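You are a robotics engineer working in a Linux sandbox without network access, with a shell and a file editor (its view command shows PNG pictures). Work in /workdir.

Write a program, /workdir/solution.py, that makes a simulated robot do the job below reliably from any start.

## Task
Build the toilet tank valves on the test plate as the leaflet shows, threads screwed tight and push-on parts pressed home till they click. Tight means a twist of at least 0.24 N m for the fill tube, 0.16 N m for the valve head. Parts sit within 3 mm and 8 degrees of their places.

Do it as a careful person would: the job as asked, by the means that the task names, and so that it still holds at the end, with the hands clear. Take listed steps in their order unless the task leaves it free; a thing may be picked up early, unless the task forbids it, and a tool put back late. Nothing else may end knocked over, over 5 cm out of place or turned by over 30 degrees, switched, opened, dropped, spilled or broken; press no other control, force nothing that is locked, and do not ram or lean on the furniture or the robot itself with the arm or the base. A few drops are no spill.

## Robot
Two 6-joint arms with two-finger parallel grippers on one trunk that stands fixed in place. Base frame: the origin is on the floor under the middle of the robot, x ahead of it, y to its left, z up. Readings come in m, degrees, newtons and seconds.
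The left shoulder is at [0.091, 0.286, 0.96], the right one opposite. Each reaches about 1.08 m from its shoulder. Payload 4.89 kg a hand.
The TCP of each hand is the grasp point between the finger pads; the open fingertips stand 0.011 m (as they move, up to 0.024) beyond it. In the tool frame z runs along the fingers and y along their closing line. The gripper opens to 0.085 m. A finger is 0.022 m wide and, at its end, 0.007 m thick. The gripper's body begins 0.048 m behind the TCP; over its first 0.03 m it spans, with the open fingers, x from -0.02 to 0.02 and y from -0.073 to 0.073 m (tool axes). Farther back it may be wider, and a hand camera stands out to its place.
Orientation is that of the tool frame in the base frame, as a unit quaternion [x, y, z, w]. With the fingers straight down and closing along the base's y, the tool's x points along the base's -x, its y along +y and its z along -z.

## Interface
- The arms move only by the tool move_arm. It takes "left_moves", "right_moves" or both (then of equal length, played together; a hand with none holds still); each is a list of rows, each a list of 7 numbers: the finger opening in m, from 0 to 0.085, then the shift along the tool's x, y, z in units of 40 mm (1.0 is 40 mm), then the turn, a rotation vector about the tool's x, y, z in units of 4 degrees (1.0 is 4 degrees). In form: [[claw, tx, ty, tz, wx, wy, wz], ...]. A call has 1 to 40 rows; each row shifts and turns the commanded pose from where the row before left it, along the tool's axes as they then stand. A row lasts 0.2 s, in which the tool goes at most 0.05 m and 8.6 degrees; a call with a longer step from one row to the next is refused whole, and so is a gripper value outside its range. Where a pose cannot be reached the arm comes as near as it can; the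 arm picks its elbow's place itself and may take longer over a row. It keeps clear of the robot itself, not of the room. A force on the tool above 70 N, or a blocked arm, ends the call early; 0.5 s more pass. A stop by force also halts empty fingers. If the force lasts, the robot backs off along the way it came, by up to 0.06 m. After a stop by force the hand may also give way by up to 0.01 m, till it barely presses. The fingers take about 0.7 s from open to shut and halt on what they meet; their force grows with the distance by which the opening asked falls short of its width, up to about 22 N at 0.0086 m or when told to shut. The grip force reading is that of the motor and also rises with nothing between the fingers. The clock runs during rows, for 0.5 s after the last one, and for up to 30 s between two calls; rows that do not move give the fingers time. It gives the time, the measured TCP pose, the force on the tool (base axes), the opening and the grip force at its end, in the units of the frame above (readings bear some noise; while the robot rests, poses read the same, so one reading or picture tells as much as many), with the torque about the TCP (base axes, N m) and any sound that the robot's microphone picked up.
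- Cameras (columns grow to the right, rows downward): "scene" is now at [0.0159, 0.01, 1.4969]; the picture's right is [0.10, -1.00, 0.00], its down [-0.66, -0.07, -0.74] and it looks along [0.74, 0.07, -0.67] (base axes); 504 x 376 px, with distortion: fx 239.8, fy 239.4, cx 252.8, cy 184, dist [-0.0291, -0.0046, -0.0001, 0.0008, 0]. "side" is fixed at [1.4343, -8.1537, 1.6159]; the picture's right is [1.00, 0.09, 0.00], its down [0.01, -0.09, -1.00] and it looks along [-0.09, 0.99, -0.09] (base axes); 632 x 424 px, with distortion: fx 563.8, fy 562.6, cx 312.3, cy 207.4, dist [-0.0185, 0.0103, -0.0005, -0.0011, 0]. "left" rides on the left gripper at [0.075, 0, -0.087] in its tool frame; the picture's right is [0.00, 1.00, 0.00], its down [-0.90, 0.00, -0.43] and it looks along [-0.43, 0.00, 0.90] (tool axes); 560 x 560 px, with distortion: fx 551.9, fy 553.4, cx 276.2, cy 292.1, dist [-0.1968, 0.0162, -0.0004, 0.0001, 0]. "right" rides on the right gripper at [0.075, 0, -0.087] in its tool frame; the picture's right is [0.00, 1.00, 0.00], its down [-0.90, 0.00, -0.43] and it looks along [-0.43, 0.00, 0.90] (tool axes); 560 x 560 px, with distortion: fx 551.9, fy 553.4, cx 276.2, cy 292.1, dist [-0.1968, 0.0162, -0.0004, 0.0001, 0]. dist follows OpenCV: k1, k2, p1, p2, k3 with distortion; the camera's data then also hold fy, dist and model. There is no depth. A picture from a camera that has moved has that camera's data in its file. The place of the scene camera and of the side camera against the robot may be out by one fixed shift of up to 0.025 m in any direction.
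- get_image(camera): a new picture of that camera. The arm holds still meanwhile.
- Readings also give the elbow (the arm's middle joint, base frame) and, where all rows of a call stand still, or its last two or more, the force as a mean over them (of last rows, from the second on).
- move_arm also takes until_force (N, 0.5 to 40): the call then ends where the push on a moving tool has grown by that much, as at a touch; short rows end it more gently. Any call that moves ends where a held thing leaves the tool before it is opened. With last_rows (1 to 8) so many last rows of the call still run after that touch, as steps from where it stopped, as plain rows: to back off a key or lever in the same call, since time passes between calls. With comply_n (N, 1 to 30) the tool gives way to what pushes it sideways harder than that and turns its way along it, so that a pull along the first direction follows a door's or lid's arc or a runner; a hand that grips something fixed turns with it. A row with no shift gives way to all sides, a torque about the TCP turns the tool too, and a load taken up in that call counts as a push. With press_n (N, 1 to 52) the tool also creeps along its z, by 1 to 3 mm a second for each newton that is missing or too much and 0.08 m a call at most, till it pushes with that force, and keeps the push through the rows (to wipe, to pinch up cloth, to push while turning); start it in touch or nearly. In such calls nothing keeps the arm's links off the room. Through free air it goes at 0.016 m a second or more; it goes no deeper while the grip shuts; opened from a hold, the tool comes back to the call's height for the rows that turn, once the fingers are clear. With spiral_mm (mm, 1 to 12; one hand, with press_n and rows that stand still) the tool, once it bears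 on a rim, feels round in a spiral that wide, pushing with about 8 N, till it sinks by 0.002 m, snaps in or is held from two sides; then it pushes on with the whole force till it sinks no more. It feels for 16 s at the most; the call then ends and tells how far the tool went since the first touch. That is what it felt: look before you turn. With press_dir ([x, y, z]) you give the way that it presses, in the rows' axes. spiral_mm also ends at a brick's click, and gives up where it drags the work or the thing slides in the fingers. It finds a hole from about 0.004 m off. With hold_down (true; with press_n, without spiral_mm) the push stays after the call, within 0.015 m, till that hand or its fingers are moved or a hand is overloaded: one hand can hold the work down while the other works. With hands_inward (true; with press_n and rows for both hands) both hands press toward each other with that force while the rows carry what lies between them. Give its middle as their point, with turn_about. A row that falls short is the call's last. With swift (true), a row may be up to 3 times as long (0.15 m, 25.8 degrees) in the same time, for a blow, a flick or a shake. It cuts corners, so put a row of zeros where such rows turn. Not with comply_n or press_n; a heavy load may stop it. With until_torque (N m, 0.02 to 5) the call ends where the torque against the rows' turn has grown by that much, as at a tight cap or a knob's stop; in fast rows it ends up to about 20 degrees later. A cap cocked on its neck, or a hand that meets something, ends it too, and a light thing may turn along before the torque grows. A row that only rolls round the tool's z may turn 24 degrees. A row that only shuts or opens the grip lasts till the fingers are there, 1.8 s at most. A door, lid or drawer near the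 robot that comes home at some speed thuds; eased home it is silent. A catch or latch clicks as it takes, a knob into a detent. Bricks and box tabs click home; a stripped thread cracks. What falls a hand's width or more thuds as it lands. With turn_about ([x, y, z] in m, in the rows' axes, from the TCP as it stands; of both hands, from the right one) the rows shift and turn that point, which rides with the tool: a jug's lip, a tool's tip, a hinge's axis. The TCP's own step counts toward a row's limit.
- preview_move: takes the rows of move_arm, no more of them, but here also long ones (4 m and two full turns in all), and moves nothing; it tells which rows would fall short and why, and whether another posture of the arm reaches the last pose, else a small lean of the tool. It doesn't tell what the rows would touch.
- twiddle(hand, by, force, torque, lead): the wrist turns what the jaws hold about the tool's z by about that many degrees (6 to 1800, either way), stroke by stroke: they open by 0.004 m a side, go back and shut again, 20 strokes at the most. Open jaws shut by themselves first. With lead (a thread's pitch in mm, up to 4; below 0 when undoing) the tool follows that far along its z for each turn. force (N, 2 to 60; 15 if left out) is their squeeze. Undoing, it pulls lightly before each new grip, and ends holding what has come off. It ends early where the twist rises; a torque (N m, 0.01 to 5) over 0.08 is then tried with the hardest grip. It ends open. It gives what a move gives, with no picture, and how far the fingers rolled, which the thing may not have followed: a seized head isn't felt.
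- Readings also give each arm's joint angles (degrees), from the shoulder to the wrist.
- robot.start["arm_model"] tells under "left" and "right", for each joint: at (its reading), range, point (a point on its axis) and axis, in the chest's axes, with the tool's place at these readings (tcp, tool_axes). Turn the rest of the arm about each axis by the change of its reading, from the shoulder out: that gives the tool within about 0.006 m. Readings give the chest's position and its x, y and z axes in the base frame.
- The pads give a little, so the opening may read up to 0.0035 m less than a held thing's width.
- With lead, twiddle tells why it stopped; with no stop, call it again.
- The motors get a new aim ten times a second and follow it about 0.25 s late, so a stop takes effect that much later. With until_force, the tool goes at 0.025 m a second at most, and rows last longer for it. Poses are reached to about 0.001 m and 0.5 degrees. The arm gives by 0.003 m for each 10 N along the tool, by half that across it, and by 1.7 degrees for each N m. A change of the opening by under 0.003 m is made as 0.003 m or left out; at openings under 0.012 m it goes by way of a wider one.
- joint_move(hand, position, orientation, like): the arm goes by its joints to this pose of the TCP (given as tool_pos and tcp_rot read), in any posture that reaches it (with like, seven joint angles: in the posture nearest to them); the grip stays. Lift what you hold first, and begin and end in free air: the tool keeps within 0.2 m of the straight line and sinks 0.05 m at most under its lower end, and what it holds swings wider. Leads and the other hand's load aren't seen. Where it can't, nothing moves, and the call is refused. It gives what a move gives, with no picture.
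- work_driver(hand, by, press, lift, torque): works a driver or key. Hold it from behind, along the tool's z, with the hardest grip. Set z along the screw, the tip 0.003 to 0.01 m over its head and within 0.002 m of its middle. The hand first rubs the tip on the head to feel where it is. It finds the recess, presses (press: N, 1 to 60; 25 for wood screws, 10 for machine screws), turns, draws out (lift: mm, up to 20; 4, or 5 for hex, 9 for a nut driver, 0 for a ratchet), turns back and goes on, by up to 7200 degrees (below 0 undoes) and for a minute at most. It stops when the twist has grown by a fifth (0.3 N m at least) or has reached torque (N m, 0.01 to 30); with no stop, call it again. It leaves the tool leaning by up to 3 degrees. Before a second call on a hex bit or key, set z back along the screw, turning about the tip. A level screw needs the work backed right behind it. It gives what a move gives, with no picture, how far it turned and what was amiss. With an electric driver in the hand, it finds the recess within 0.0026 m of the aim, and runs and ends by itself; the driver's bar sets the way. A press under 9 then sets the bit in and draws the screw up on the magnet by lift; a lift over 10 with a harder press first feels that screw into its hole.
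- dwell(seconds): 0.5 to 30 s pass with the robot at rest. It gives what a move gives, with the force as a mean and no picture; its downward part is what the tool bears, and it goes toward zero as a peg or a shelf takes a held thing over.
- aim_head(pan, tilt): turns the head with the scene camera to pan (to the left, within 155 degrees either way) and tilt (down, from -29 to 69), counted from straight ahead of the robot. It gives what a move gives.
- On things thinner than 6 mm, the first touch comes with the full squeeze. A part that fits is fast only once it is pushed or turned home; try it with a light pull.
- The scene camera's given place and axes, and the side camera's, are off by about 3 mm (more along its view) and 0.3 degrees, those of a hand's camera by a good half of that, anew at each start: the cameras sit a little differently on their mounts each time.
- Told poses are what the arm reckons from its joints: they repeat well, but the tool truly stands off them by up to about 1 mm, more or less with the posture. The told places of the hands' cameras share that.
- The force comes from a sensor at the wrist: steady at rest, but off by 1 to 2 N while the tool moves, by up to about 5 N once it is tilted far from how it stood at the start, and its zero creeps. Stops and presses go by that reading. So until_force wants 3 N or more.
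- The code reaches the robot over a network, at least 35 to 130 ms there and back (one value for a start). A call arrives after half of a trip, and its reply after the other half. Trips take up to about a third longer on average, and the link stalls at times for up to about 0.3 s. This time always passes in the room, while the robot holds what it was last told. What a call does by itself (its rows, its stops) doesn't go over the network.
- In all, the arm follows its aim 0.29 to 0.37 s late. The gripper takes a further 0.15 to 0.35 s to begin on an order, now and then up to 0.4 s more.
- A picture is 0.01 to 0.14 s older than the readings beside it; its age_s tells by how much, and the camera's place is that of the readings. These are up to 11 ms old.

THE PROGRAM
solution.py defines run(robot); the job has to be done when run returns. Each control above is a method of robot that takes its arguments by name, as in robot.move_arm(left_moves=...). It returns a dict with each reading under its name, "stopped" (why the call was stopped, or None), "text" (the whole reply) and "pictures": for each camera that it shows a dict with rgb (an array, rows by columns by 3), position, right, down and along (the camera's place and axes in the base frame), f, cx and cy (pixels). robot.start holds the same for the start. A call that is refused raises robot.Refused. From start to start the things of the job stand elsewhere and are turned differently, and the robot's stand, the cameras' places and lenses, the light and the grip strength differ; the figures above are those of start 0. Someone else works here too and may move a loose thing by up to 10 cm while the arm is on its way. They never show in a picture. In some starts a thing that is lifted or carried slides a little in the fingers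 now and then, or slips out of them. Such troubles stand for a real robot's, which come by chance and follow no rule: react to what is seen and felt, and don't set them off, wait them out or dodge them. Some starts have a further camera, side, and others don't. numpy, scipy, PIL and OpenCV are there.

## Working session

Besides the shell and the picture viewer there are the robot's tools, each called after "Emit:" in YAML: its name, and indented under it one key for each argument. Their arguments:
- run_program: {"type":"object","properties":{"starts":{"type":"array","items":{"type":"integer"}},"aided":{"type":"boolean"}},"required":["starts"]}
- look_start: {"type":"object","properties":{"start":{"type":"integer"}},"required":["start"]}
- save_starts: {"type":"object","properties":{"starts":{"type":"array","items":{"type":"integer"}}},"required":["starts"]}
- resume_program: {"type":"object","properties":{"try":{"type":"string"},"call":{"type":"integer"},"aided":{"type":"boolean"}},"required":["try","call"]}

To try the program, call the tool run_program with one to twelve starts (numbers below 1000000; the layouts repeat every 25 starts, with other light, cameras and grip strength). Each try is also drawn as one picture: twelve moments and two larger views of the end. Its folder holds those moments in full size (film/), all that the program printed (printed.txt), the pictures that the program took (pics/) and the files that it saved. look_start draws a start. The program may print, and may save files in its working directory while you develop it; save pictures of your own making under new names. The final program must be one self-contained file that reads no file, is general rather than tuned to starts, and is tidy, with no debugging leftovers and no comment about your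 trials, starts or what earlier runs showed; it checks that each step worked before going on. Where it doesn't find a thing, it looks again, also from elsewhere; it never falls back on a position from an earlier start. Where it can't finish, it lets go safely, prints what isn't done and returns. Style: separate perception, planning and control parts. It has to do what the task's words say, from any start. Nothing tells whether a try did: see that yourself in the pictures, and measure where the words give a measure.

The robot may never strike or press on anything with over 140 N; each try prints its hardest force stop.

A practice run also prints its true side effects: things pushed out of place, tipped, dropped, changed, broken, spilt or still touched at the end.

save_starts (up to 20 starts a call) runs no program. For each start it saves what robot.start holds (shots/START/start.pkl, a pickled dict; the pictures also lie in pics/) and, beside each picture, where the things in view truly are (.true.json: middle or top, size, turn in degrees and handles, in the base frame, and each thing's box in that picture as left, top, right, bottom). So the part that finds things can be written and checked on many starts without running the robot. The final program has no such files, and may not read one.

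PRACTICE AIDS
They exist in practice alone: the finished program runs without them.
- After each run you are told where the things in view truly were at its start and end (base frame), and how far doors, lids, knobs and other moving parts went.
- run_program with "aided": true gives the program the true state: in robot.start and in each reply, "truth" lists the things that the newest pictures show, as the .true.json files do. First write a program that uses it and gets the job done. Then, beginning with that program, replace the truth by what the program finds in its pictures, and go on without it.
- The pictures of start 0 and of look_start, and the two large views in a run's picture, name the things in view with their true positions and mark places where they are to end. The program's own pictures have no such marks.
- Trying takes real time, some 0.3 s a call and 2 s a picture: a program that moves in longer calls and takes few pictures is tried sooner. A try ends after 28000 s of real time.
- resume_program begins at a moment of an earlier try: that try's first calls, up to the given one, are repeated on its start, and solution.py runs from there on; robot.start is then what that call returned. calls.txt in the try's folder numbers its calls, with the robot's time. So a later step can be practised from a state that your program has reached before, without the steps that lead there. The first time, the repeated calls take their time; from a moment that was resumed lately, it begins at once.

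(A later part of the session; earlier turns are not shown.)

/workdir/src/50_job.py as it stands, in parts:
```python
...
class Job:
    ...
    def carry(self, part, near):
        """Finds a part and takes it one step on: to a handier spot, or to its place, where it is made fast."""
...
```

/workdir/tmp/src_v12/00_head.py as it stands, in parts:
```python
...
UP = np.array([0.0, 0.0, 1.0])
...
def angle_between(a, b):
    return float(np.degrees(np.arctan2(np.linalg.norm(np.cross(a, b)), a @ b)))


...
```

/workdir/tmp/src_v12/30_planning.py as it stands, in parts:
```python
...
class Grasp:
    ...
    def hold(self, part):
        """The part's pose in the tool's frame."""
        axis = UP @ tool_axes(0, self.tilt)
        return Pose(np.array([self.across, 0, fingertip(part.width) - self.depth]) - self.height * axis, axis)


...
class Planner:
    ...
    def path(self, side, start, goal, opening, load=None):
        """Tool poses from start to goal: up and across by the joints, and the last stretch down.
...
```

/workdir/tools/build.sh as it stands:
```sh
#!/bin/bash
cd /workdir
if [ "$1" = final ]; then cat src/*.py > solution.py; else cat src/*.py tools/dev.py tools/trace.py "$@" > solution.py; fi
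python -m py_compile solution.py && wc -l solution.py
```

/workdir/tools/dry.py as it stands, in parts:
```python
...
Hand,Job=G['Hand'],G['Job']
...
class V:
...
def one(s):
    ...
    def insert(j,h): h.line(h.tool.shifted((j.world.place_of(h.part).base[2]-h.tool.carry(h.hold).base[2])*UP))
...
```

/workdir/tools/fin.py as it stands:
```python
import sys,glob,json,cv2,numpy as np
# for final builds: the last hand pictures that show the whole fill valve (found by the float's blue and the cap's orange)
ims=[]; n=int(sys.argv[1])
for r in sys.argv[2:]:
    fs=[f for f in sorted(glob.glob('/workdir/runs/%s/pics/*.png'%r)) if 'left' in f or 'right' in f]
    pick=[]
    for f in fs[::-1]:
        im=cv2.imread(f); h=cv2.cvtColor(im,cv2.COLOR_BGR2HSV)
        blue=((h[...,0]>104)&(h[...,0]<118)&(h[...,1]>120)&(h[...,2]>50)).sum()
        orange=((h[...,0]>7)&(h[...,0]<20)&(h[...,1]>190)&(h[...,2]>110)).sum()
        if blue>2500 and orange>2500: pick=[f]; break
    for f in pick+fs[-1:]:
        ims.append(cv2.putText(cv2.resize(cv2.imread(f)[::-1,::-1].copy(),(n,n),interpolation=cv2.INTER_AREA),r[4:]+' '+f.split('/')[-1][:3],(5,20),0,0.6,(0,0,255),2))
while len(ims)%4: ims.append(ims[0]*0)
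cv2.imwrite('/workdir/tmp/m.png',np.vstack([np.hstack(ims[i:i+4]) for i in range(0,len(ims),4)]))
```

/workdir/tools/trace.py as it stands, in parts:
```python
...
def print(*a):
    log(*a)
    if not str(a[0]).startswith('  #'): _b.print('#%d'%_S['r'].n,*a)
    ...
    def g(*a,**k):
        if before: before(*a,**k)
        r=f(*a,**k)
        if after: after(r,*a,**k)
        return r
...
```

```bash
cd /workdir; cat tools/dry.py; cat > tools/t57.py <<'E'
from lib import *
import re
# tool orientation at the staged release vs at the lift
for run,n in (('045_start248',140),('045_start252',210)):
    print(run,[l.strip()[:110] for l in open(f'/workdir/runs/{run}/calls.txt') if re.match(r'\s*(%d|%d|%d|%d)\b'%(n,n+1,n+2,n+3),l)])
E
python tools/t57.py
```

```text
# kinematic dry run of the whole job with perception replaced by truth
import sys; sys.path.insert(0,'/workdir/tools')
import lib
from lib import *
G=lib.__dict__
exec(open('/workdir/src/40_control.py').read()+open('/workdir/src/50_job.py').read(),G)
Hand,Job=G['Hand'],G['Job']
import re as _re
LEAF={}
for f in sorted(glob.glob('/workdir/runs/0[12]*_start*/log.txt')):
    m=_re.search(r'chart leaflet \[(.*?)\]',open(f).read())
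    if m: LEAF[int(f.split('start')[1].split('/')[0])%25]=np.array(m.group(1).split(),float)/1e3
class R:
    Refused=KeyError
    def __init__(s,st): s.start=st
class V:
    def __init__(s,tool):
        s.tool=tool; c,sn=np.cos(np.radians(CAMERA_PITCH)),np.sin(np.radians(CAMERA_PITCH))
        s.camera=Frame(tool.outer(CAMERA_AT),tool.axes@np.array([[0,1,0],[-c,0,-sn],[-sn,0,c]]).T)
ST=dict(rows=0,high=0,least=1.0,n=0,dist=0.0); PP={}
def follow(h,legs,wait=0,**o):
    if legs and h.part is not None and legs[0][1]==0.04:
        load=part_spheres(h.part,h.hold); P=[h.tool]+[g for g,_ in legs]; fine=[]
        for a,b in zip(P,P[1:]):
            n=len(h._rows(a,b,0.04)); rv=Rotation.from_matrix(a.axes.T@b.axes).as_rotvec()
            fs=[Frame(a.origin+(b.origin-a.origin)*k/(3*n),a.axes@rotation(rv*k/(3*n))) for k in range(1,3*n+1)]
            fine+=fs; d=np.linalg.norm(b.origin-a.origin); ST['dist']+=d
            hs=np.array([f.outer(load[:,:3])[:,2].min()-0.74 for f in fs])
            ST['high']+=d*np.mean(hs>0.08); PP[h.part.name]=PP.get(h.part.name,0)+n*np.array([1,np.mean(hs>0.06),np.mean(hs>0.12),np.mean(hs>0.2)])
        if not o:
            r=h.planner.room(h.side,np.array([f.origin for f in fine]),np.array([f.axes for f in fine]),h.width,load=load)[1]
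            ST['least']=min(ST['least'],r.min())
            if r.min()<0.006 and os.environ.get('V'):
                i=int(r.argmin()); f=fine[i]; named=obstacles(h.planner.world); fg,bd=hand_spheres(h.width); q=h.planner.arms[h.side].joints(f.origin,f.axes)[0]
                print(h.part.name,h.side,i,len(r),(r[:12]*1e3).round(),f.origin,{n:[round(float(g)*1e3) for g in (gaps(f.outer(load[:,:3]),load[:,3],t),gaps(f.outer(fg[:,:3]),fg[:,3],t),gaps(f.outer(bd[:,:3]),bd[:,3],t),gaps(*h.planner.arms[h.side].spheres(q),t))] for n,t in named.items() if gaps(f.outer(np.concatenate([load,fg,bd])[:,:3]),np.concatenate([load,fg,bd])[:,3],t)<0.008})
        ST['n']+=not o
    if legs:
        t=legs[-1][0]; h.reading=dict(h.reading,**{h.side+'_tool_pos':t.origin-h.offset,h.side+'_tcp_rot':Rotation.from_matrix(t.axes).as_quat()})
    h.reading=dict(h.reading,**{h.side+'_width':h.part.width if h.part else max(h.opening,0)})
Hand.follow=follow
Hand.view=lambda h,p=None:V(h.tool)
Hand.grips=lambda h,p:True
def _press(h,*a,**k): h.clicked=True
Hand.press=_press
Hand.twiddle=lambda h,*a:True
def one(s):
    rng=np.random.default_rng(s)
    st=pickle.load(open(f'/workdir/shots/{s}/start.pkl','rb'))
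    T={}
    for k in range(s%25,180,25):
        if os.path.exists(f'/workdir/shots/{k}'): T.update(start_truth(k))
    T.update(start_truth(s)); tw=true_world(T); cnt=[0]; msgs=[]
    def fp(v):
        cnt[0]+=1
        if cnt[0]<=2+s%3: return None,0
        return G['moved_plate'](tw.plate,rng.uniform(-1,1,4)*(0.012,0.005,0.02,0.08)),0.85
    G['find_plate']=fp
    G['calibrate']=lambda vs,p:(tw.plate,None,0.9)
    G['find_leaflet']=lambda vs,p:fixture(tw.plate.outer(LEAF.get(s%25,(0.24,-0.1,-0.026))),heading_of(tw.plate.axes[:,0]))
    def chart(vs,w):
        if len(vs)<6: msgs.append('survey views %d'%len(vs))
        w.poses.update(tw.poses); return {}
    G['chart']=chart; G['notice']=lambda v,w:None
    G['locate']=lambda p,g,vs,w:Sighting(g,0.9)
    G['showing']=lambda *a:[]
    G['held_pose']=lambda p,h,v:Sighting(h,0.9)
    G['seated_pose']=lambda p,vs,w:Sighting(w.place_of(p),0.9)
    def insert(j,h): h.line(h.tool.shifted((j.world.place_of(h.part).base[2]-h.tool.carry(h.hold).base[2])*UP))
    Job.insert=insert
    G['print']=lambda *a:msgs.append(' '.join(a))
    G['run'](R(st)); return msgs
if __name__=='__main__':
    for s in eval(sys.argv[1]):
        t=time.time()
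        try: m=one(s)
        except Exception as e:
            import traceback; m=[traceback.format_exc()[-600:]]
        import builtins; builtins.print(s,'%.0fs'%(time.time()-t),'carries %d dist %.2f high %.2f least %.0f'%(ST['n'],ST['dist'],ST['high'],ST['least']*1e3),m,flush=True); ST.update(high=0,least=1.0,n=0,dist=0.0)
    for k,v in PP.items(): builtins.print('%-16s'%k,(v/len(eval(sys.argv[1]))).round(1))
    builtins.print('all',(sum(PP.values())/len(eval(sys.argv[1]))).round(1))
045_start248 ['140 491.7 s get_image', '141 494.2 s move_arm', '142 495.5 s move_arm', '143 496.8 s move_arm']
045_start252 ['210 798.9 s get_image', '211 801.5 s move_arm', '212 802.8 s move_arm', '213 804.1 s move_arm']
```

```bash
cd /workdir; cat > tools/t58.py <<'E'
# how far a carried part is tilted along its way
import sys; sys.path.insert(0,'/workdir/tools')
import dry, builtins
from dry import *
TL={}
f0=dry.Hand.follow
def follow(h,legs,wait=0,**o):
    if legs and h.part is not None and legs[0][1]==0.04 and not o:
        t=[angle_between(g.carry(h.hold).axis,UP) for g,_ in legs]
        TL.setdefault(h.part.name,[]).append((round(angle_between(h.hold.axis,-UP)),round(max(t),1),round(np.mean(t),1),len(t)))
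    return f0(h,legs,wait,**o)
dry.Hand.follow=follow
for s in eval(sys.argv[1]): one(s)
for k,v in TL.items(): builtins.print('%-15s'%k,' '.join('%d:%.0f/%.0f'%x[:3] for x in v))
E
(OMP_NUM_THREADS=1 python tools/t58.py 'range(100,112)' & OMP_NUM_THREADS=1 python tools/t58.py 'range(112,125)'; wait)
```

```text
Traceback (most recent call last):
  File "/workdir/tools/t58.py", line 13, in <module>
    for s in eval(sys.argv[1]): one(s)
                                ~~~^^^
  File "/workdir/tools/dry.py", line 71, in one
    G['run'](R(st)); return msgs
    ~~~~~~~~^^^^^^^
  File "<string>", line 514, in run
  File "<string>", line 496, in build
  File "<string>", line 461, in carry
  File "<string>", line 260, in find
  File "<string>", line 227, in guesses
  File "<string>", line 886, in search
  File "<string>", line 880, in resting
  File "<string>", line 700, in glimpses
AttributeError: 'V' object has no attribute 'reduced'
Traceback (most recent call last):
  File "/workdir/tools/t58.py", line 13, in <module>
    for s in eval(sys.argv[1]): one(s)
                                ~~~^^^
  File "/workdir/tools/dry.py", line 71, in one
    G['run'](R(st)); return msgs
    ~~~~~~~~^^^^^^^
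  File "<string>", line 514, in run
  File "<string>", line 496, in build
  File "<string>", line 461, in carry
  File "<string>", line 260, in find
  File "<string>", line 227, in guesses
  File "<string>", line 886, in search
  File "<string>", line 880, in resting
  File "<string>", line 700, in glimpses
AttributeError: 'V' object has no attribute 'reduced'
```

```bash
cd /workdir; sed -i "s/G\['showing'\]=lambda \*a:\[\]/G['showing']=lambda vs,*a:vs; G['refine']=lambda p,pose,*a:Sighting(pose,0.9)/" tools/dry.py; (OMP_NUM_THREADS=1 python tools/t58.py 'range(100,112)' & OMP_NUM_THREADS=1 python tools/t58.py 'range(112,125)'; wait)
```

```text
shank gasket    4:0/0 0:0/0 0:0/0 0:0/0 0:0/0 0:0/0 0:0/0 0:0/0 0:0/0 0:0/0 0:0/0 0:0/0
fill tube       30:92/48 60:92/57 70:92/46 70:92/46 100:93/92 40:92/47 30:92/65 60:92/60 70:92/88 40:92/54 80:92/92 40:92/54 60:92/51 70:92/50 50:92/60
float cup       45:0/0 45:0/0 45:0/0 45:0/0 45:0/0 45:0/0 45:6/3 45:0/0 45:0/0 45:0/0 45:0/0 45:0/0
valve head      8:0/0 0:0/0 0:0/0 0:0/0 8:0/0 13:0/0 0:0/0 0:0/0 0:0/0 0:0/0 8:0/0 13:0/0
valve seal      8:0/0 0:0/0 0:0/0 8:0/0 8:0/0 8:0/0 0:0/0 13:0/0 0:0/0 0:0/0 8:0/0 8:0/0
valve cap       20:1/1 8:0/0 0:0/0 0:0/0 13:0/0 8:0/0 27:0/0 0:0/0 0:0/0 8:0/0 8:0/0 13:0/0
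flush seal      0:0/0 0:0/0 0:0/0 0:0/0 0:0/0 0:0/0 0:0/0 0:0/0 0:0/0 0:0/0 0:0/0 0:0/0
guide post      20:0/0 0:0/0 20:0/0 0:0/0 20:0/0 20:0/0 10:0/0 10:0/0 0:0/0 20:0/0 20:0/0 30:0/0
flush canister  5:0/0 0:0/0 10:0/0 0:0/0 5:0/0 5:0/0 5:0/0 10:0/0 20:0/0 0:0/0 5:0/0 0:0/0
stop knob       0:0/0 0:0/0 4:0/0 0:0/0 0:0/0 13:0/0 0:0/0 0:0/0 0:0/0 0:0/0 8:0/0 0:0/0
overflow tube   30:0/0 10:0/0 20:0/0 0:0/0 30:0/0 30:0/0 20:0/0 20:0/0 10:0/0 20:0/0 30:0/0 40:0/0
shank gasket    13:0/0 0:0/0 0:0/0 13:0/0 0:0/0 0:0/0 0:0/0 0:0/0 0:0/0 0:0/0 0:0/0 13:0/0 27:5/2
fill tube       30:92/50 60:92/48 30:92/46 50:92/50 40:92/54 80:93/87 30:92/46 70:93/63 100:100/97 50:92/50 110:98/95 40:92/63 100:94/93 40:92/50 40:92/56 50:92/49 110:93/92 40:92/50
float cup       45:0/0 45:0/0 45:4/2 45:0/0 45:0/0 45:0/0 45:5/2 45:0/0 45:0/0 45:0/0 45:3/2 45:0/0 45:0/0
valve head      0:0/0 8:0/0 0:0/0 0:0/0 4:0/0 0:0/0 8:0/0 4:0/0 0:0/0 8:0/0 0:0/0 0:0/0 0:0/0
valve seal      0:0/0 20:0/0 0:0/0 8:0/0 0:0/0 0:0/0 0:0/0 8:0/0 0:0/0 8:0/0 0:0/0 4:0/0 0:0/0
valve cap       0:0/0 0:0/0 0:0/0 0:0/0 4:0/0 0:0/0 0:0/0 0:0/0 4:0/0 8:0/0 0:0/0 0:0/0 0:0/0
flush seal      0:0/0 0:0/0 0:0/0 0:0/0 0:0/0 0:0/0 0:0/0 0:0/0 0:0/0 0:0/0 0:0/0 0:0/0 0:0/0
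guide post      0:0/0 20:0/0 10:0/0 10:0/0 20:0/0 10:0/0 20:0/0 20:0/0 20:0/0 20:0/0 10:0/0 20:0/0 20:0/0
flush canister  0:0/0 0:0/0 0:0/0 0:0/0 0:0/0 0:0/0 0:0/0 20:0/0 0:0/0 20:0/0 0:0/0 0:0/0 0:0/0
stop knob       0:0/0 0:0/0 0:0/0 0:0/0 0:0/0 0:0/0 0:0/0 0:0/0 0:0/0 0:0/0 0:0/0 0:0/0 0:0/0
overflow tube   10:0/0 20:0/0 20:0/0 20:0/0 20:0/0 20:0/0 20:0/0 20:0/0 20:0/0 30:0/0 20:0/0 20:0/0 20:0/0
```

```bash
cd /workdir; tools/build.sh final; cp solution.py tmp/final_v13.py; rm -rf tmp/src_v13; cp -r src tmp/src_v13; awk 'length>120' solution.py; diff tmp/final_v11.py solution.py; grep -n -i "truth\|open(\|pickle\|debug\|start [0-9]\|earlier run\|trial" solution.py; grep -n "print(" solution.py; md5sum solution.py
```

```text
2101 solution.py
174a175
>     perches: tuple = ()     # tilts at which it can also come to rest, on a chamfer
243c244
<             0.028, (0.001, 0.014), "flush", 0.131, 0.119, clicks=True)
---
>             0.028, (0.001, 0.014), "flush", 0.131, 0.119, perches=(131,), clicks=True)
446a448,449
>             if colour == "cream":       # full sun bleaches it
>                 match = np.maximum(match, np.interp(rgb.min(-1), (0.80, 0.90), (0, 0.62)))
703c706
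<     where, how = np.nonzero(~(edge_on & (part.height < 1.4 * part.radius)))     # a disc would then match any stripe
---
>     where, how = np.nonzero(~(edge_on & (part.height < 1.2 * part.radius)))     # a disc would then match any stripe
822a826,834
> def pitted(pose, view):
>     """Whether a view shows the knob's dark bore where a pose has its dome; the two ends are alike in outline."""
>     ring = level(np.arange(0.0, 360, 30)) @ turn_between(UP, pose.axis).T
>     spots = pose.at(KNOB.height - 0.003) + np.array([0, 0.002, 0.004, 0.010])[:, None, None] * ring
>     tones = view.read(view.tones, view.project(spots)).mean(-1)
>     return (unit(view.camera.origin - pose.base) @ pose.axis > 0.3
>             and np.percentile(tones[-1], 25) - np.percentile(tones[:-1], 20) > 0.33)
> 
> 
826a839,840
>     if part is KNOB and any(pitted(sighting.pose, view) for view in views):
>         sighting.score *= 0.5
860c874
<         """Where it may come to rest aslant: against something, or anywhere if it is a small knob or cap."""
---
>         """Where it may come to rest aslant, against something."""
863,864c877
<         stubby = part.height < 0.03 and not part.soft
<         return stubby | (np.min([world.beside_plate(points), *gaps_to], 0) < part.solid.reach)
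---
>         return np.min([world.beside_plate(points), *gaps_to], 0) < part.solid.reach
866c879
<     def resting(tilts, floors, leaning=False):
---
>     def resting(tilts, floors, freedom=None, leaning=False):
870,871c883
<         return [judge(part, sighting.pose, [view], world, ASKEW if leaning else None)
<                 for sighting in best_first(rough)[:8]]
---
>         return [judge(part, sighting.pose, [view], world, freedom) for sighting in best_first(rough)[:8]]
877c889
<         found += resting(map(part.solid.tilt, ways), floors)
---
>         found += resting(map(part.solid.tilt, ways), floors) + resting(part.perches, floors, ASKEW)
880c892
<             found += resting([tilt for tilt in tilts if tilt < 90 or not part.reversible], floors[:2], leaning=True)
---
>             found += resting([tilt for tilt in tilts if tilt < 90 or not part.reversible], floors[:2], ASKEW, True)
927c939
<                key=lambda sighting: sighting.score + 0.15 * sighting.pose.matches(guess, 0.006))
---
>                key=lambda sighting: sighting.score + 0.15 * (part.apart(sighting.pose, guess) < 0.015))
1233c1245,1246
<     found = [Grasp(tilt, np.mean(part.band), 0.0, 0.006, 0.0) for tilt in (-90, 90) if way == "lying" and not fitting]
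---
>     found = [Grasp(sign * tilt, np.mean(part.band), 0.0, 0.006, (tilt - 90) / 60)
>              for tilt in (90, 110, 130) for sign in (-1, 1) if way == "lying" and not fitting]
1807c1820
<         world, tried, views = self.world, [], []
---
>         world, tried, views, misses = self.world, [], [], 0
1810c1823
<             while len(views) < 3 and len(tried) - len(views) < 2:
---
>             while len(views) < 3 and misses < 2 and len(tried) < 6:
1816,1819c1829,1834
<                 if sighting.score > FAINT:
<                     best, views = sighting, views + tried[-1:]
<                     if sighting.score > CLEAR and (len(views) > 1 or not wary):
<                         break
---
>                 if sighting.score <= FAINT:
>                     misses += 1
>                     continue
>                 best, views = sighting, showing(views + tried[-1:], part, sighting.pose)
>                 if sighting.score > CLEAR and (len(views) > 1 or not wary):
>                     break
1987c2002
<     def sits(self, part):
---
>     def sits(self, part, within=0.003):
1996c2011
<                 if np.linalg.norm(sighting.pose.base - place.base) < 0.003:
---
>                 if np.linalg.norm(sighting.pose.base - place.base) < within:
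2042a2058,2059
>             if part.clicks and not clicked and not self.sits(part, within=0.005):
>                 raise Trouble("it has not stayed on its seat")
2082:                print("%s: %s" % (part.name, trouble))
2099:        print("Stopped: %s." % trouble)
2100:        print("Not fitted: %s." % ", ".join(part.name for part in LEAFLET_ORDER if part not in done))
0a67a4e0f008d3f5c530e2b60f13e453  solution.py
```

Emit:
run_program:
  starts: [312,313,314,315,316,317,318,319,320,321,322,323]

```text
start 312: the program ran to its end; ended at 777 s after 273 calls; force stops 0; side effects: none; picture: runs/046_start312/film.png
truly, at the start (base frame, m): shank gasket middle [0.949, 0.099, 0.745], turned 80.0 degrees; float cup middle [0.792, 0.276, 0.764], turned 150.0 degrees; valve seal middle [0.964, 0.434, 0.746], turned 114.0 degrees; flush seal middle [0.677, -0.144, 0.745], turned 175.0 degrees; flush canister middle [0.865, -0.326, 0.782], turned -176.0 degrees; fill tube middle [0.67, 0.277, 0.756], turned -137.0 degrees; valve head middle [0.728, 0.167, 0.753], turned 86.0 degrees; valve cap middle [0.725, 0.402, 0.751], turned -124.0 degrees; guide post middle [0.87, 0.3, 0.81], turned -90.0 degrees; stop knob middle [0.759, -0.335, 0.749], turned 67.0 degrees; overflow tube middle [0.87, 0.23, 0.808], turned -90.0 degrees
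truly, at the end (base frame, m): shank gasket middle [0.819, 0.075, 0.771], turned 72.0 degrees; float cup middle [0.82, 0.076, 0.812], turned 138.0 degrees; valve seal middle [0.82, 0.074, 0.927], turned 84.0 degrees; flush seal middle [0.819, -0.035, 0.777], turned -174.0 degrees; flush canister middle [0.82, -0.035, 0.825], turned -159.0 degrees; fill tube middle [0.82, 0.075, 0.843], turned -80.0 degrees; valve head middle [0.82, 0.075, 0.912], turned 87.0 degrees; valve cap middle [0.82, 0.075, 0.928], turned -155.0 degrees; guide post middle [0.82, -0.035, 0.835], turned -138.0 degrees; stop knob middle [0.82, -0.035, 0.895], turned 92.0 degrees; overflow tube middle [0.82, -0.12, 0.832], turned -114.0 degrees

start 313: the program ran to its end; ended at 856 s after 300 calls; force stops 0; side effects: none; picture: runs/046_start313/film.png
truly, at the start (base frame, m): shank gasket middle [0.724, 0.045, 0.745], turned 51.0 degrees; float cup middle [0.647, -0.174, 0.764], turned -61.0 degrees; valve seal middle [0.992, -0.153, 0.746], turned 156.0 degrees; flush seal middle [0.668, -0.379, 0.745], turned -48.0 degrees; flush canister middle [0.856, -0.569, 0.782], turned -105.0 degrees; fill tube middle [0.658, -0.063, 0.756], turned 0.0 degrees; valve head middle [0.726, 0.288, 0.753], turned 70.0 degrees; valve cap middle [0.733, 0.143, 0.751], turned -128.0 degrees; guide post middle [0.87, 0.15, 0.81], turned -90.0 degrees; stop knob middle [0.721, -0.272, 0.749], turned -36.0 degrees; overflow tube middle [0.87, 0.08, 0.808], turned -90.0 degrees
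truly, at the end (base frame, m): shank gasket middle [0.819, -0.075, 0.771], turned 48.0 degrees; float cup middle [0.819, -0.074, 0.812], turned -56.0 degrees; flush seal middle [0.82, -0.184, 0.777], turned -14.0 degrees; flush canister middle [0.821, -0.185, 0.825], turned -81.0 degrees; fill tube middle [0.82, -0.075, 0.843], turned -174.0 degrees; valve head middle [0.82, -0.075, 0.912], turned 47.0 degrees; valve cap middle [0.82, -0.075, 0.928], turned -141.0 degrees; guide post middle [0.82, -0.185, 0.835], turned -120.0 degrees; stop knob middle [0.82, -0.185, 0.895], turned -30.0 degrees; overflow tube middle [0.82, -0.27, 0.832], turned -31.0 degrees
valve seal: it is no longer where it was
overflow tube: it left the fingers

start 314: the program ran to its end; ended at 966 s after 337 calls; force stops 0; side effects: none; picture: runs/046_start314/film.png
truly, at the start (base frame, m): shank gasket middle [0.664, -0.023, 0.745], turned 120.0 degrees; float cup middle [0.941, 0.086, 0.764], turned 157.0 degrees; valve seal middle [0.717, -0.122, 0.746], turned -124.0 degrees; flush seal middle [0.672, -0.335, 0.745], turned 130.0 degrees; flush canister middle [0.935, -0.412, 0.782], turned 81.0 degrees; fill tube middle [0.654, 0.179, 0.756], turned 101.0 degrees; valve head middle [0.776, 0.171, 0.753], turned 131.0 degrees; valve cap middle [0.781, 0.3, 0.751], turned 48.0 degrees; guide post middle [0.87, 0.25, 0.81], turned -90.0 degrees; stop knob middle [0.844, -0.302, 0.749], turned -31.0 degrees; overflow tube middle [0.87, 0.18, 0.808], turned -90.0 degrees
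truly, at the end (base frame, m): shank gasket middle [0.82, 0.025, 0.771], turned 129.0 degrees; float cup middle [0.821, 0.026, 0.812], turned 104.0 degrees; valve seal middle [0.82, 0.025, 0.927], turned -113.0 degrees; flush seal middle [0.819, -0.085, 0.777], turned 155.0 degrees; flush canister middle [0.821, -0.084, 0.825], turned 109.0 degrees; fill tube middle [0.82, 0.025, 0.843], turned 147.0 degrees; valve head middle [0.82, 0.025, 0.912], turned 123.0 degrees; valve cap middle [0.82, 0.025, 0.928], turned 55.0 degrees; guide post middle [0.82, -0.085, 0.835], turned -108.0 degrees; stop knob middle [0.82, -0.085, 0.895], turned -117.0 degrees; overflow tube middle [0.82, -0.17, 0.832], turned -115.0 degrees
valve cap: it left the fingers
flush canister: it is no longer where it was
stop knob: it left the fingers

start 315: the program ran to its end; ended at 802 s after 289 calls; force stops 0; side effects: none; picture: runs/046_start315/film.png
truly, at the start (base frame, m): shank gasket middle [0.952, -0.063, 0.745], turned 63.0 degrees; float cup middle [0.678, 0.178, 0.764], turned -166.0 degrees; valve seal middle [0.933, 0.065, 0.746], turned -60.0 degrees; flush seal middle [0.706, -0.25, 0.745], turned -139.0 degrees; flush canister middle [0.915, -0.307, 0.782], turned -1.0 degrees; fill tube middle [0.716, 0.393, 0.756], turned -149.0 degrees; valve head middle [0.816, 0.41, 0.753], turned 4.0 degrees; valve cap middle [0.761, 0.262, 0.751], turned -6.0 degrees; guide post middle [0.87, 0.25, 0.81], turned -90.0 degrees; stop knob middle [0.781, -0.332, 0.749], turned 110.0 degrees; overflow tube middle [0.87, 0.18, 0.808], turned -90.0 degrees
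truly, at the end (base frame, m): float cup middle [0.82, 0.026, 0.812], turned -174.0 degrees; flush seal middle [0.819, -0.085, 0.777], turned -122.0 degrees; flush canister middle [0.82, -0.085, 0.825], turned 10.0 degrees; fill tube middle [0.82, 0.025, 0.843], turned 55.0 degrees; valve head middle [0.82, 0.025, 0.912], turned -22.0 degrees; valve cap middle [0.82, 0.025, 0.928], turned -23.0 degrees; guide post middle [0.82, -0.085, 0.835], turned -108.0 degrees; stop knob middle [0.82, -0.085, 0.895], turned 130.0 degrees; overflow tube middle [0.82, -0.17, 0.832], turned -115.0 degrees
shank gasket: it is no longer where it was

start 316: the program ran to its end; ended at 794 s after 275 calls; force stops 0; side effects: none; picture: runs/046_start316/film.png
truly, at the start (base frame, m): shank gasket middle [0.783, 0.386, 0.745], turned 32.0 degrees; float cup middle [0.646, -0.06, 0.764], turned -164.0 degrees; valve seal middle [0.614, 0.007, 0.746], turned 45.0 degrees; flush seal middle [0.95, -0.368, 0.745], turned 88.0 degrees; flush canister middle [0.696, -0.203, 0.782], turned 66.0 degrees; fill tube middle [0.749, 0.136, 0.756], turned -169.0 degrees; valve head middle [0.769, 0.238, 0.753], turned -159.0 degrees; valve cap middle [0.678, 0.404, 0.751], turned -53.0 degrees; guide post middle [0.87, 0.2, 0.81], turned -90.0 degrees; stop knob middle [0.657, -0.305, 0.749], turned -108.0 degrees; overflow tube middle [0.87, 0.13, 0.808], turned -90.0 degrees
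truly, at the end (base frame, m): shank gasket middle [0.82, -0.026, 0.771], turned 5.0 degrees; float cup middle [0.821, -0.025, 0.812], turned -165.0 degrees; valve seal middle [0.819, -0.025, 0.927], turned 30.0 degrees; flush seal middle [0.82, -0.135, 0.777], turned 117.0 degrees; flush canister middle [0.82, -0.135, 0.825], turned 72.0 degrees; fill tube middle [0.82, -0.025, 0.843], turned -97.0 degrees; valve head middle [0.82, -0.025, 0.912], turned -172.0 degrees; valve cap middle [0.82, -0.025, 0.928], turned -88.0 degrees; guide post middle [0.82, -0.135, 0.835], turned -126.0 degrees; stop knob middle [0.82, -0.135, 0.895], turned -101.0 degrees; overflow tube middle [0.82, -0.22, 0.832], turned -119.0 degrees

start 317: the program ran to its end; ended at 789 s after 271 calls; force stops 0; side effects: none; picture: runs/046_start317/film.png
truly, at the start (base frame, m): shank gasket middle [0.736, -0.159, 0.745], turned -157.0 degrees; float cup middle [0.674, 0.042, 0.764], turned -144.0 degrees; valve seal middle [0.683, 0.233, 0.746], turned 69.0 degrees; flush seal middle [0.831, -0.345, 0.745], turned 18.0 degrees; flush canister middle [0.93, -0.251, 0.782], turned 34.0 degrees; fill tube middle [0.861, 0.389, 0.756], turned 82.0 degrees; valve head middle [0.64, 0.375, 0.753], turned -95.0 degrees; valve cap middle [0.661, 0.132, 0.751], turned 33.0 degrees; guide post middle [0.87, 0.25, 0.81], turned -90.0 degrees; stop knob middle [0.635, -0.359, 0.749], turned 47.0 degrees; overflow tube middle [0.87, 0.18, 0.808], turned -90.0 degrees
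truly, at the end (base frame, m): float cup middle [0.82, 0.024, 0.812], turned -148.0 degrees; flush seal middle [0.821, -0.085, 0.777], turned 50.0 degrees; flush canister middle [0.82, -0.085, 0.825], turned 45.0 degrees; fill tube middle [0.82, 0.025, 0.843], turned 106.0 degrees; valve head middle [0.82, 0.025, 0.912], turned -115.0 degrees; valve cap middle [0.82, 0.025, 0.928], turned 27.0 degrees; guide post middle [0.82, -0.085, 0.835], turned -100.0 degrees; stop knob middle [0.82, -0.085, 0.895], turned 65.0 degrees; overflow tube middle [0.82, -0.17, 0.832], turned -114.0 degrees

start 318: the program ran to its end; ended at 805 s after 289 calls; force stops 0; side effects: none; picture: runs/046_start318/film.png
truly, at the start (base frame, m): shank gasket middle [0.759, 0.123, 0.745], turned -111.0 degrees; float cup middle [0.93, -0.089, 0.764], turned -18.0 degrees; valve seal middle [0.686, 0.117, 0.746], turned 145.0 degrees; flush canister middle [0.934, -0.204, 0.782], turned -27.0 degrees; fill tube middle [0.898, 0.006, 0.756], turned -97.0 degrees; valve head middle [0.761, 0.327, 0.753], turned 17.0 degrees; valve cap middle [0.688, -0.12, 0.751], turned 87.0 degrees; guide post middle [0.87, 0.15, 0.81], turned -90.0 degrees; stop knob middle [0.646, -0.255, 0.749], turned 159.0 degrees; overflow tube middle [0.87, 0.08, 0.808], turned -90.0 degrees
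truly, at the end (base frame, m): shank gasket middle [0.82, -0.074, 0.771], turned -124.0 degrees; float cup middle [0.821, -0.074, 0.812], turned 31.0 degrees; flush seal middle [0.82, -0.184, 0.777], turned 25.0 degrees; flush canister middle [0.82, -0.185, 0.825], turned -32.0 degrees; fill tube middle [0.82, -0.075, 0.843], turned 156.0 degrees; valve head middle [0.82, -0.075, 0.912], turned -7.0 degrees; valve cap middle [0.82, -0.075, 0.928], turned 93.0 degrees; guide post middle [0.82, -0.185, 0.835], turned -120.0 degrees; stop knob middle [0.82, -0.185, 0.895], turned 161.0 degrees

start 319: the program ran to its end; ended at 926 s after 332 calls; force stops 0; side effects: none; picture: runs/046_start319/film.png
truly, at the start (base frame, m): shank gasket middle [0.655, -0.097, 0.745], turned 4.0 degrees; float cup middle [0.655, 0.055, 0.764], turned -75.0 degrees; valve seal middle [0.926, -0.053, 0.746], turned 93.0 degrees; flush seal middle [0.663, -0.271, 0.745], turned -17.0 degrees; flush canister middle [0.994, -0.19, 0.782], turned -140.0 degrees; fill tube middle [0.915, 0.256, 0.76], turned -44.0 degrees; valve head middle [0.71, 0.292, 0.753], turned 165.0 degrees; valve cap middle [0.765, 0.138, 0.751], turned -106.0 degrees; guide post middle [0.87, 0.2, 0.81], turned -90.0 degrees; stop knob middle [0.8, -0.337, 0.749], turned -112.0 degrees; overflow tube middle [0.87, 0.13, 0.808], turned -90.0 degrees
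truly, at the end (base frame, m): shank gasket middle [0.819, -0.025, 0.771], turned 5.0 degrees; float cup middle [0.821, -0.025, 0.812], turned -88.0 degrees; flush seal middle [0.82, -0.134, 0.777], turned 6.0 degrees; flush canister middle [0.821, -0.134, 0.825], turned 128.0 degrees; fill tube middle [0.82, -0.025, 0.843], turned 117.0 degrees; valve head middle [0.82, -0.025, 0.912], turned 146.0 degrees; valve cap middle [0.82, -0.025, 0.928], turned -125.0 degrees; guide post middle [0.82, -0.135, 0.835], turned -126.0 degrees; stop knob middle [0.82, -0.135, 0.895], turned -93.0 degrees; overflow tube middle [0.82, -0.22, 0.832], turned -115.0 degrees
flush canister: it left the fingers

start 320: the program ran to its end; ended at 830 s after 290 calls; force stops 0; side effects: none; picture: runs/046_start320/film.png
truly, at the start (base frame, m): shank gasket middle [0.692, -0.184, 0.745], turned 121.0 degrees; float cup middle [0.775, 0.25, 0.764], turned -41.0 degrees; valve seal middle [0.646, 0.103, 0.746], turned 11.0 degrees; flush seal middle [0.71, -0.012, 0.745], turned -52.0 degrees; flush canister middle [0.641, -0.53, 0.782], turned 74.0 degrees; fill tube middle [0.959, 0.069, 0.756], turned -57.0 degrees; valve head middle [0.74, 0.138, 0.753], turned 153.0 degrees; valve cap middle [0.806, 0.345, 0.751], turned 83.0 degrees; guide post middle [0.87, 0.2, 0.81], turned -90.0 degrees; stop knob middle [0.822, -0.485, 0.749], turned 150.0 degrees; overflow tube middle [0.87, 0.13, 0.808], turned -90.0 degrees
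truly, at the end (base frame, m): shank gasket middle [0.819, -0.025, 0.771], turned 135.0 degrees; float cup middle [0.821, -0.025, 0.812], turned -62.0 degrees; valve seal middle [0.819, -0.025, 0.927], turned 0.0 degrees; flush seal middle [0.819, -0.135, 0.777], turned -52.0 degrees; flush canister middle [0.819, -0.135, 0.825], turned 104.0 degrees; fill tube middle [0.82, -0.025, 0.843], turned 148.0 degrees; valve head middle [0.82, -0.025, 0.912], turned 145.0 degrees; valve cap middle [0.82, -0.025, 0.928], turned 53.0 degrees; guide post middle [0.82, -0.135, 0.835], turned -116.0 degrees; stop knob middle [0.82, -0.135, 0.895], turned 180.0 degrees; overflow tube middle [0.82, -0.22, 0.832], turned -114.0 degrees

start 321: the program ran to its end; ended at 821 s after 293 calls; force stops 0; side effects: none; picture: runs/046_start321/film.png
truly, at the start (base frame, m): shank gasket middle [0.765, 0.043, 0.745], turned -76.0 degrees; float cup middle [0.673, 0.25, 0.764], turned 10.0 degrees; valve seal middle [0.869, 0.39, 0.746], turned 42.0 degrees; flush seal middle [0.772, -0.327, 0.745], turned 135.0 degrees; flush canister middle [1.018, -0.361, 0.782], turned 112.0 degrees; fill tube middle [0.865, 0.113, 0.756], turned -7.0 degrees; valve head middle [0.804, 0.29, 0.753], turned -29.0 degrees; valve cap middle [0.639, -0.076, 0.751], turned -57.0 degrees; guide post middle [0.92, 0.25, 0.81], turned -90.0 degrees; stop knob middle [0.711, -0.086, 0.749], turned -130.0 degrees; overflow tube middle [0.92, 0.18, 0.808], turned -90.0 degrees
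truly, at the end (base frame, m): float cup middle [0.871, 0.024, 0.812], turned -6.0 degrees; flush seal middle [0.869, -0.086, 0.777], turned 165.0 degrees; flush canister middle [0.87, -0.086, 0.825], turned 130.0 degrees; fill tube middle [0.87, 0.025, 0.843], turned 153.0 degrees; valve head middle [0.87, 0.025, 0.912], turned -46.0 degrees; valve cap middle [0.87, 0.025, 0.928], turned -45.0 degrees; guide post middle [0.87, -0.085, 0.835], turned -90.0 degrees; stop knob middle [0.87, -0.085, 0.895], turned -132.0 degrees; overflow tube middle [0.87, -0.17, 0.832], turned -126.0 degrees

start 322: the program ran to its end; ended at 799 s after 273 calls; force stops 0; side effects: none; picture: runs/046_start322/film.png
truly, at the start (base frame, m): shank gasket middle [0.638, -0.057, 0.745], turned -84.0 degrees; float cup middle [1.036, 0.176, 0.764], turned -174.0 degrees; valve seal middle [0.633, 0.006, 0.746], turned -34.0 degrees; flush seal middle [0.727, -0.072, 0.745], turned 100.0 degrees; flush canister middle [0.84, -0.308, 0.782], turned 34.0 degrees; fill tube middle [0.73, 0.337, 0.756], turned -148.0 degrees; valve head middle [0.716, 0.111, 0.753], turned 148.0 degrees; valve cap middle [0.716, 0.211, 0.751], turned 15.0 degrees; guide post middle [0.87, 0.25, 0.81], turned -90.0 degrees; stop knob middle [0.918, -0.138, 0.749], turned 144.0 degrees; overflow tube middle [0.87, 0.18, 0.808], turned -90.0 degrees
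truly, at the end (base frame, m): shank gasket middle [0.82, 0.025, 0.771], turned -74.0 degrees; float cup middle [0.821, 0.025, 0.812], turned -148.0 degrees; valve seal middle [0.82, 0.026, 0.927], turned -29.0 degrees; flush seal middle [0.819, -0.084, 0.777], turned 107.0 degrees; flush canister middle [0.82, -0.085, 0.825], turned 46.0 degrees; fill tube middle [0.82, 0.025, 0.843], turned 150.0 degrees; valve head middle [0.82, 0.025, 0.912], turned 146.0 degrees; valve cap middle [0.82, 0.025, 0.928], turned 2.0 degrees; guide post middle [0.82, -0.085, 0.835], turned -102.0 degrees; stop knob middle [0.82, -0.085, 0.895], turned 143.0 degrees; overflow tube middle [0.82, -0.17, 0.832], turned -114.0 degrees

start 323: the program ran to its end; ended at 774 s after 277 calls; force stops 0; side effects: none; picture: runs/046_start323/film.png
truly, at the start (base frame, m): shank gasket middle [0.952, -0.067, 0.745], turned 0.0 degrees; float cup middle [0.7, -0.243, 0.764], turned -159.0 degrees; valve seal middle [0.729, 0.192, 0.746], turned 111.0 degrees; flush seal middle [0.683, -0.455, 0.745], turned -166.0 degrees; flush canister middle [0.804, -0.418, 0.782], turned -90.0 degrees; fill tube middle [0.683, 0.069, 0.756], turned -101.0 degrees; valve head middle [0.766, 0.032, 0.753], turned 99.0 degrees; valve cap middle [0.664, -0.058, 0.751], turned 145.0 degrees; guide post middle [0.87, 0.15, 0.81], turned -90.0 degrees; stop knob middle [0.681, -0.381, 0.749], turned 91.0 degrees; overflow tube middle [0.87, 0.08, 0.808], turned -90.0 degrees
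truly, at the end (base frame, m): shank gasket middle [0.82, -0.076, 0.771], turned 0.0 degrees; float cup middle [0.82, -0.074, 0.812], turned -152.0 degrees; flush seal middle [0.82, -0.185, 0.777], turned -113.0 degrees; flush canister middle [0.82, -0.184, 0.825], turned -72.0 degrees; fill tube middle [0.82, -0.075, 0.843], turned 147.0 degrees; valve head middle [0.82, -0.075, 0.912], turned 138.0 degrees; valve cap middle [0.82, -0.075, 0.928], turned 145.0 degrees; guide post middle [0.82, -0.185, 0.835], turned -121.0 degrees; stop knob middle [0.82, -0.185, 0.895], turned 103.0 degrees; overflow tube middle [0.82, -0.27, 0.832], turned -114.0 degrees
```

```bash
cd /workdir; python tools/fin.py 300 $(for s in $(seq 312 323); do echo 046_start$s; done); python - <<'E'
import cv2,numpy as np
m=cv2.imread('/workdir/tmp/m.png'); n=300
t=[m[i*n:(i+1)*n,j*n:(j+1)*n] for i in range(m.shape[0]//n) for j in range(4)]
cv2.imwrite('/workdir/tmp/m1.png',np.vstack([np.hstack(t[i:i+6]) for i in range(0,24,6)]))
E
cat > tools/seals.py <<'E'
# final builds: the last picture in which the green seal shows together with the blue float (seal in the head, before the cap)
import sys,glob,cv2,numpy as np
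ims=[]
for r in sys.argv[1:]:
    fs=[f for f in sorted(glob.glob('/workdir/runs/%s/pics/*.png'%r)) if 'left' in f or 'right' in f]; pick=None
    for f in fs:
        im=cv2.imread(f); h=cv2.cvtColor(im,cv2.COLOR_BGR2HSV)
        g=((h[...,0]>50)&(h[...,0]<68)&(h[...,1]>120)&(h[...,2]>25)).astype(np.uint8); g=cv2.morphologyEx(g,cv2.MORPH_OPEN,np.ones((7,7),np.uint8))
        c=g[200:380,190:370]
        blue=((h[...,0]>104)&(h[...,0]<118)&(h[...,1]>120)&(h[...,2]>30)).sum()
        if 900<c.sum()<4500 and blue>1500: pick=f
    im=cv2.imread(pick)[::-1,::-1][120:560,60:500] if pick else np.zeros((9,9,3),np.uint8)
    ims.append(cv2.putText(cv2.resize(im,(300,300),interpolation=cv2.INTER_AREA),r[-3:]+' '+(pick or '').split('/')[-1][:3],(5,20),0,0.6,(0,0,255),2))
while len(ims)%6: ims.append(ims[0]*0)
cv2.imwrite('/workdir/tmp/m2.png',np.vstack([np.hstack(ims[i:i+6]) for i in range(0,len(ims),6)]))
E
python tools/seals.py $(for s in $(seq 312 323); do echo 046_start$s; done)
```

```text
(no output)
```

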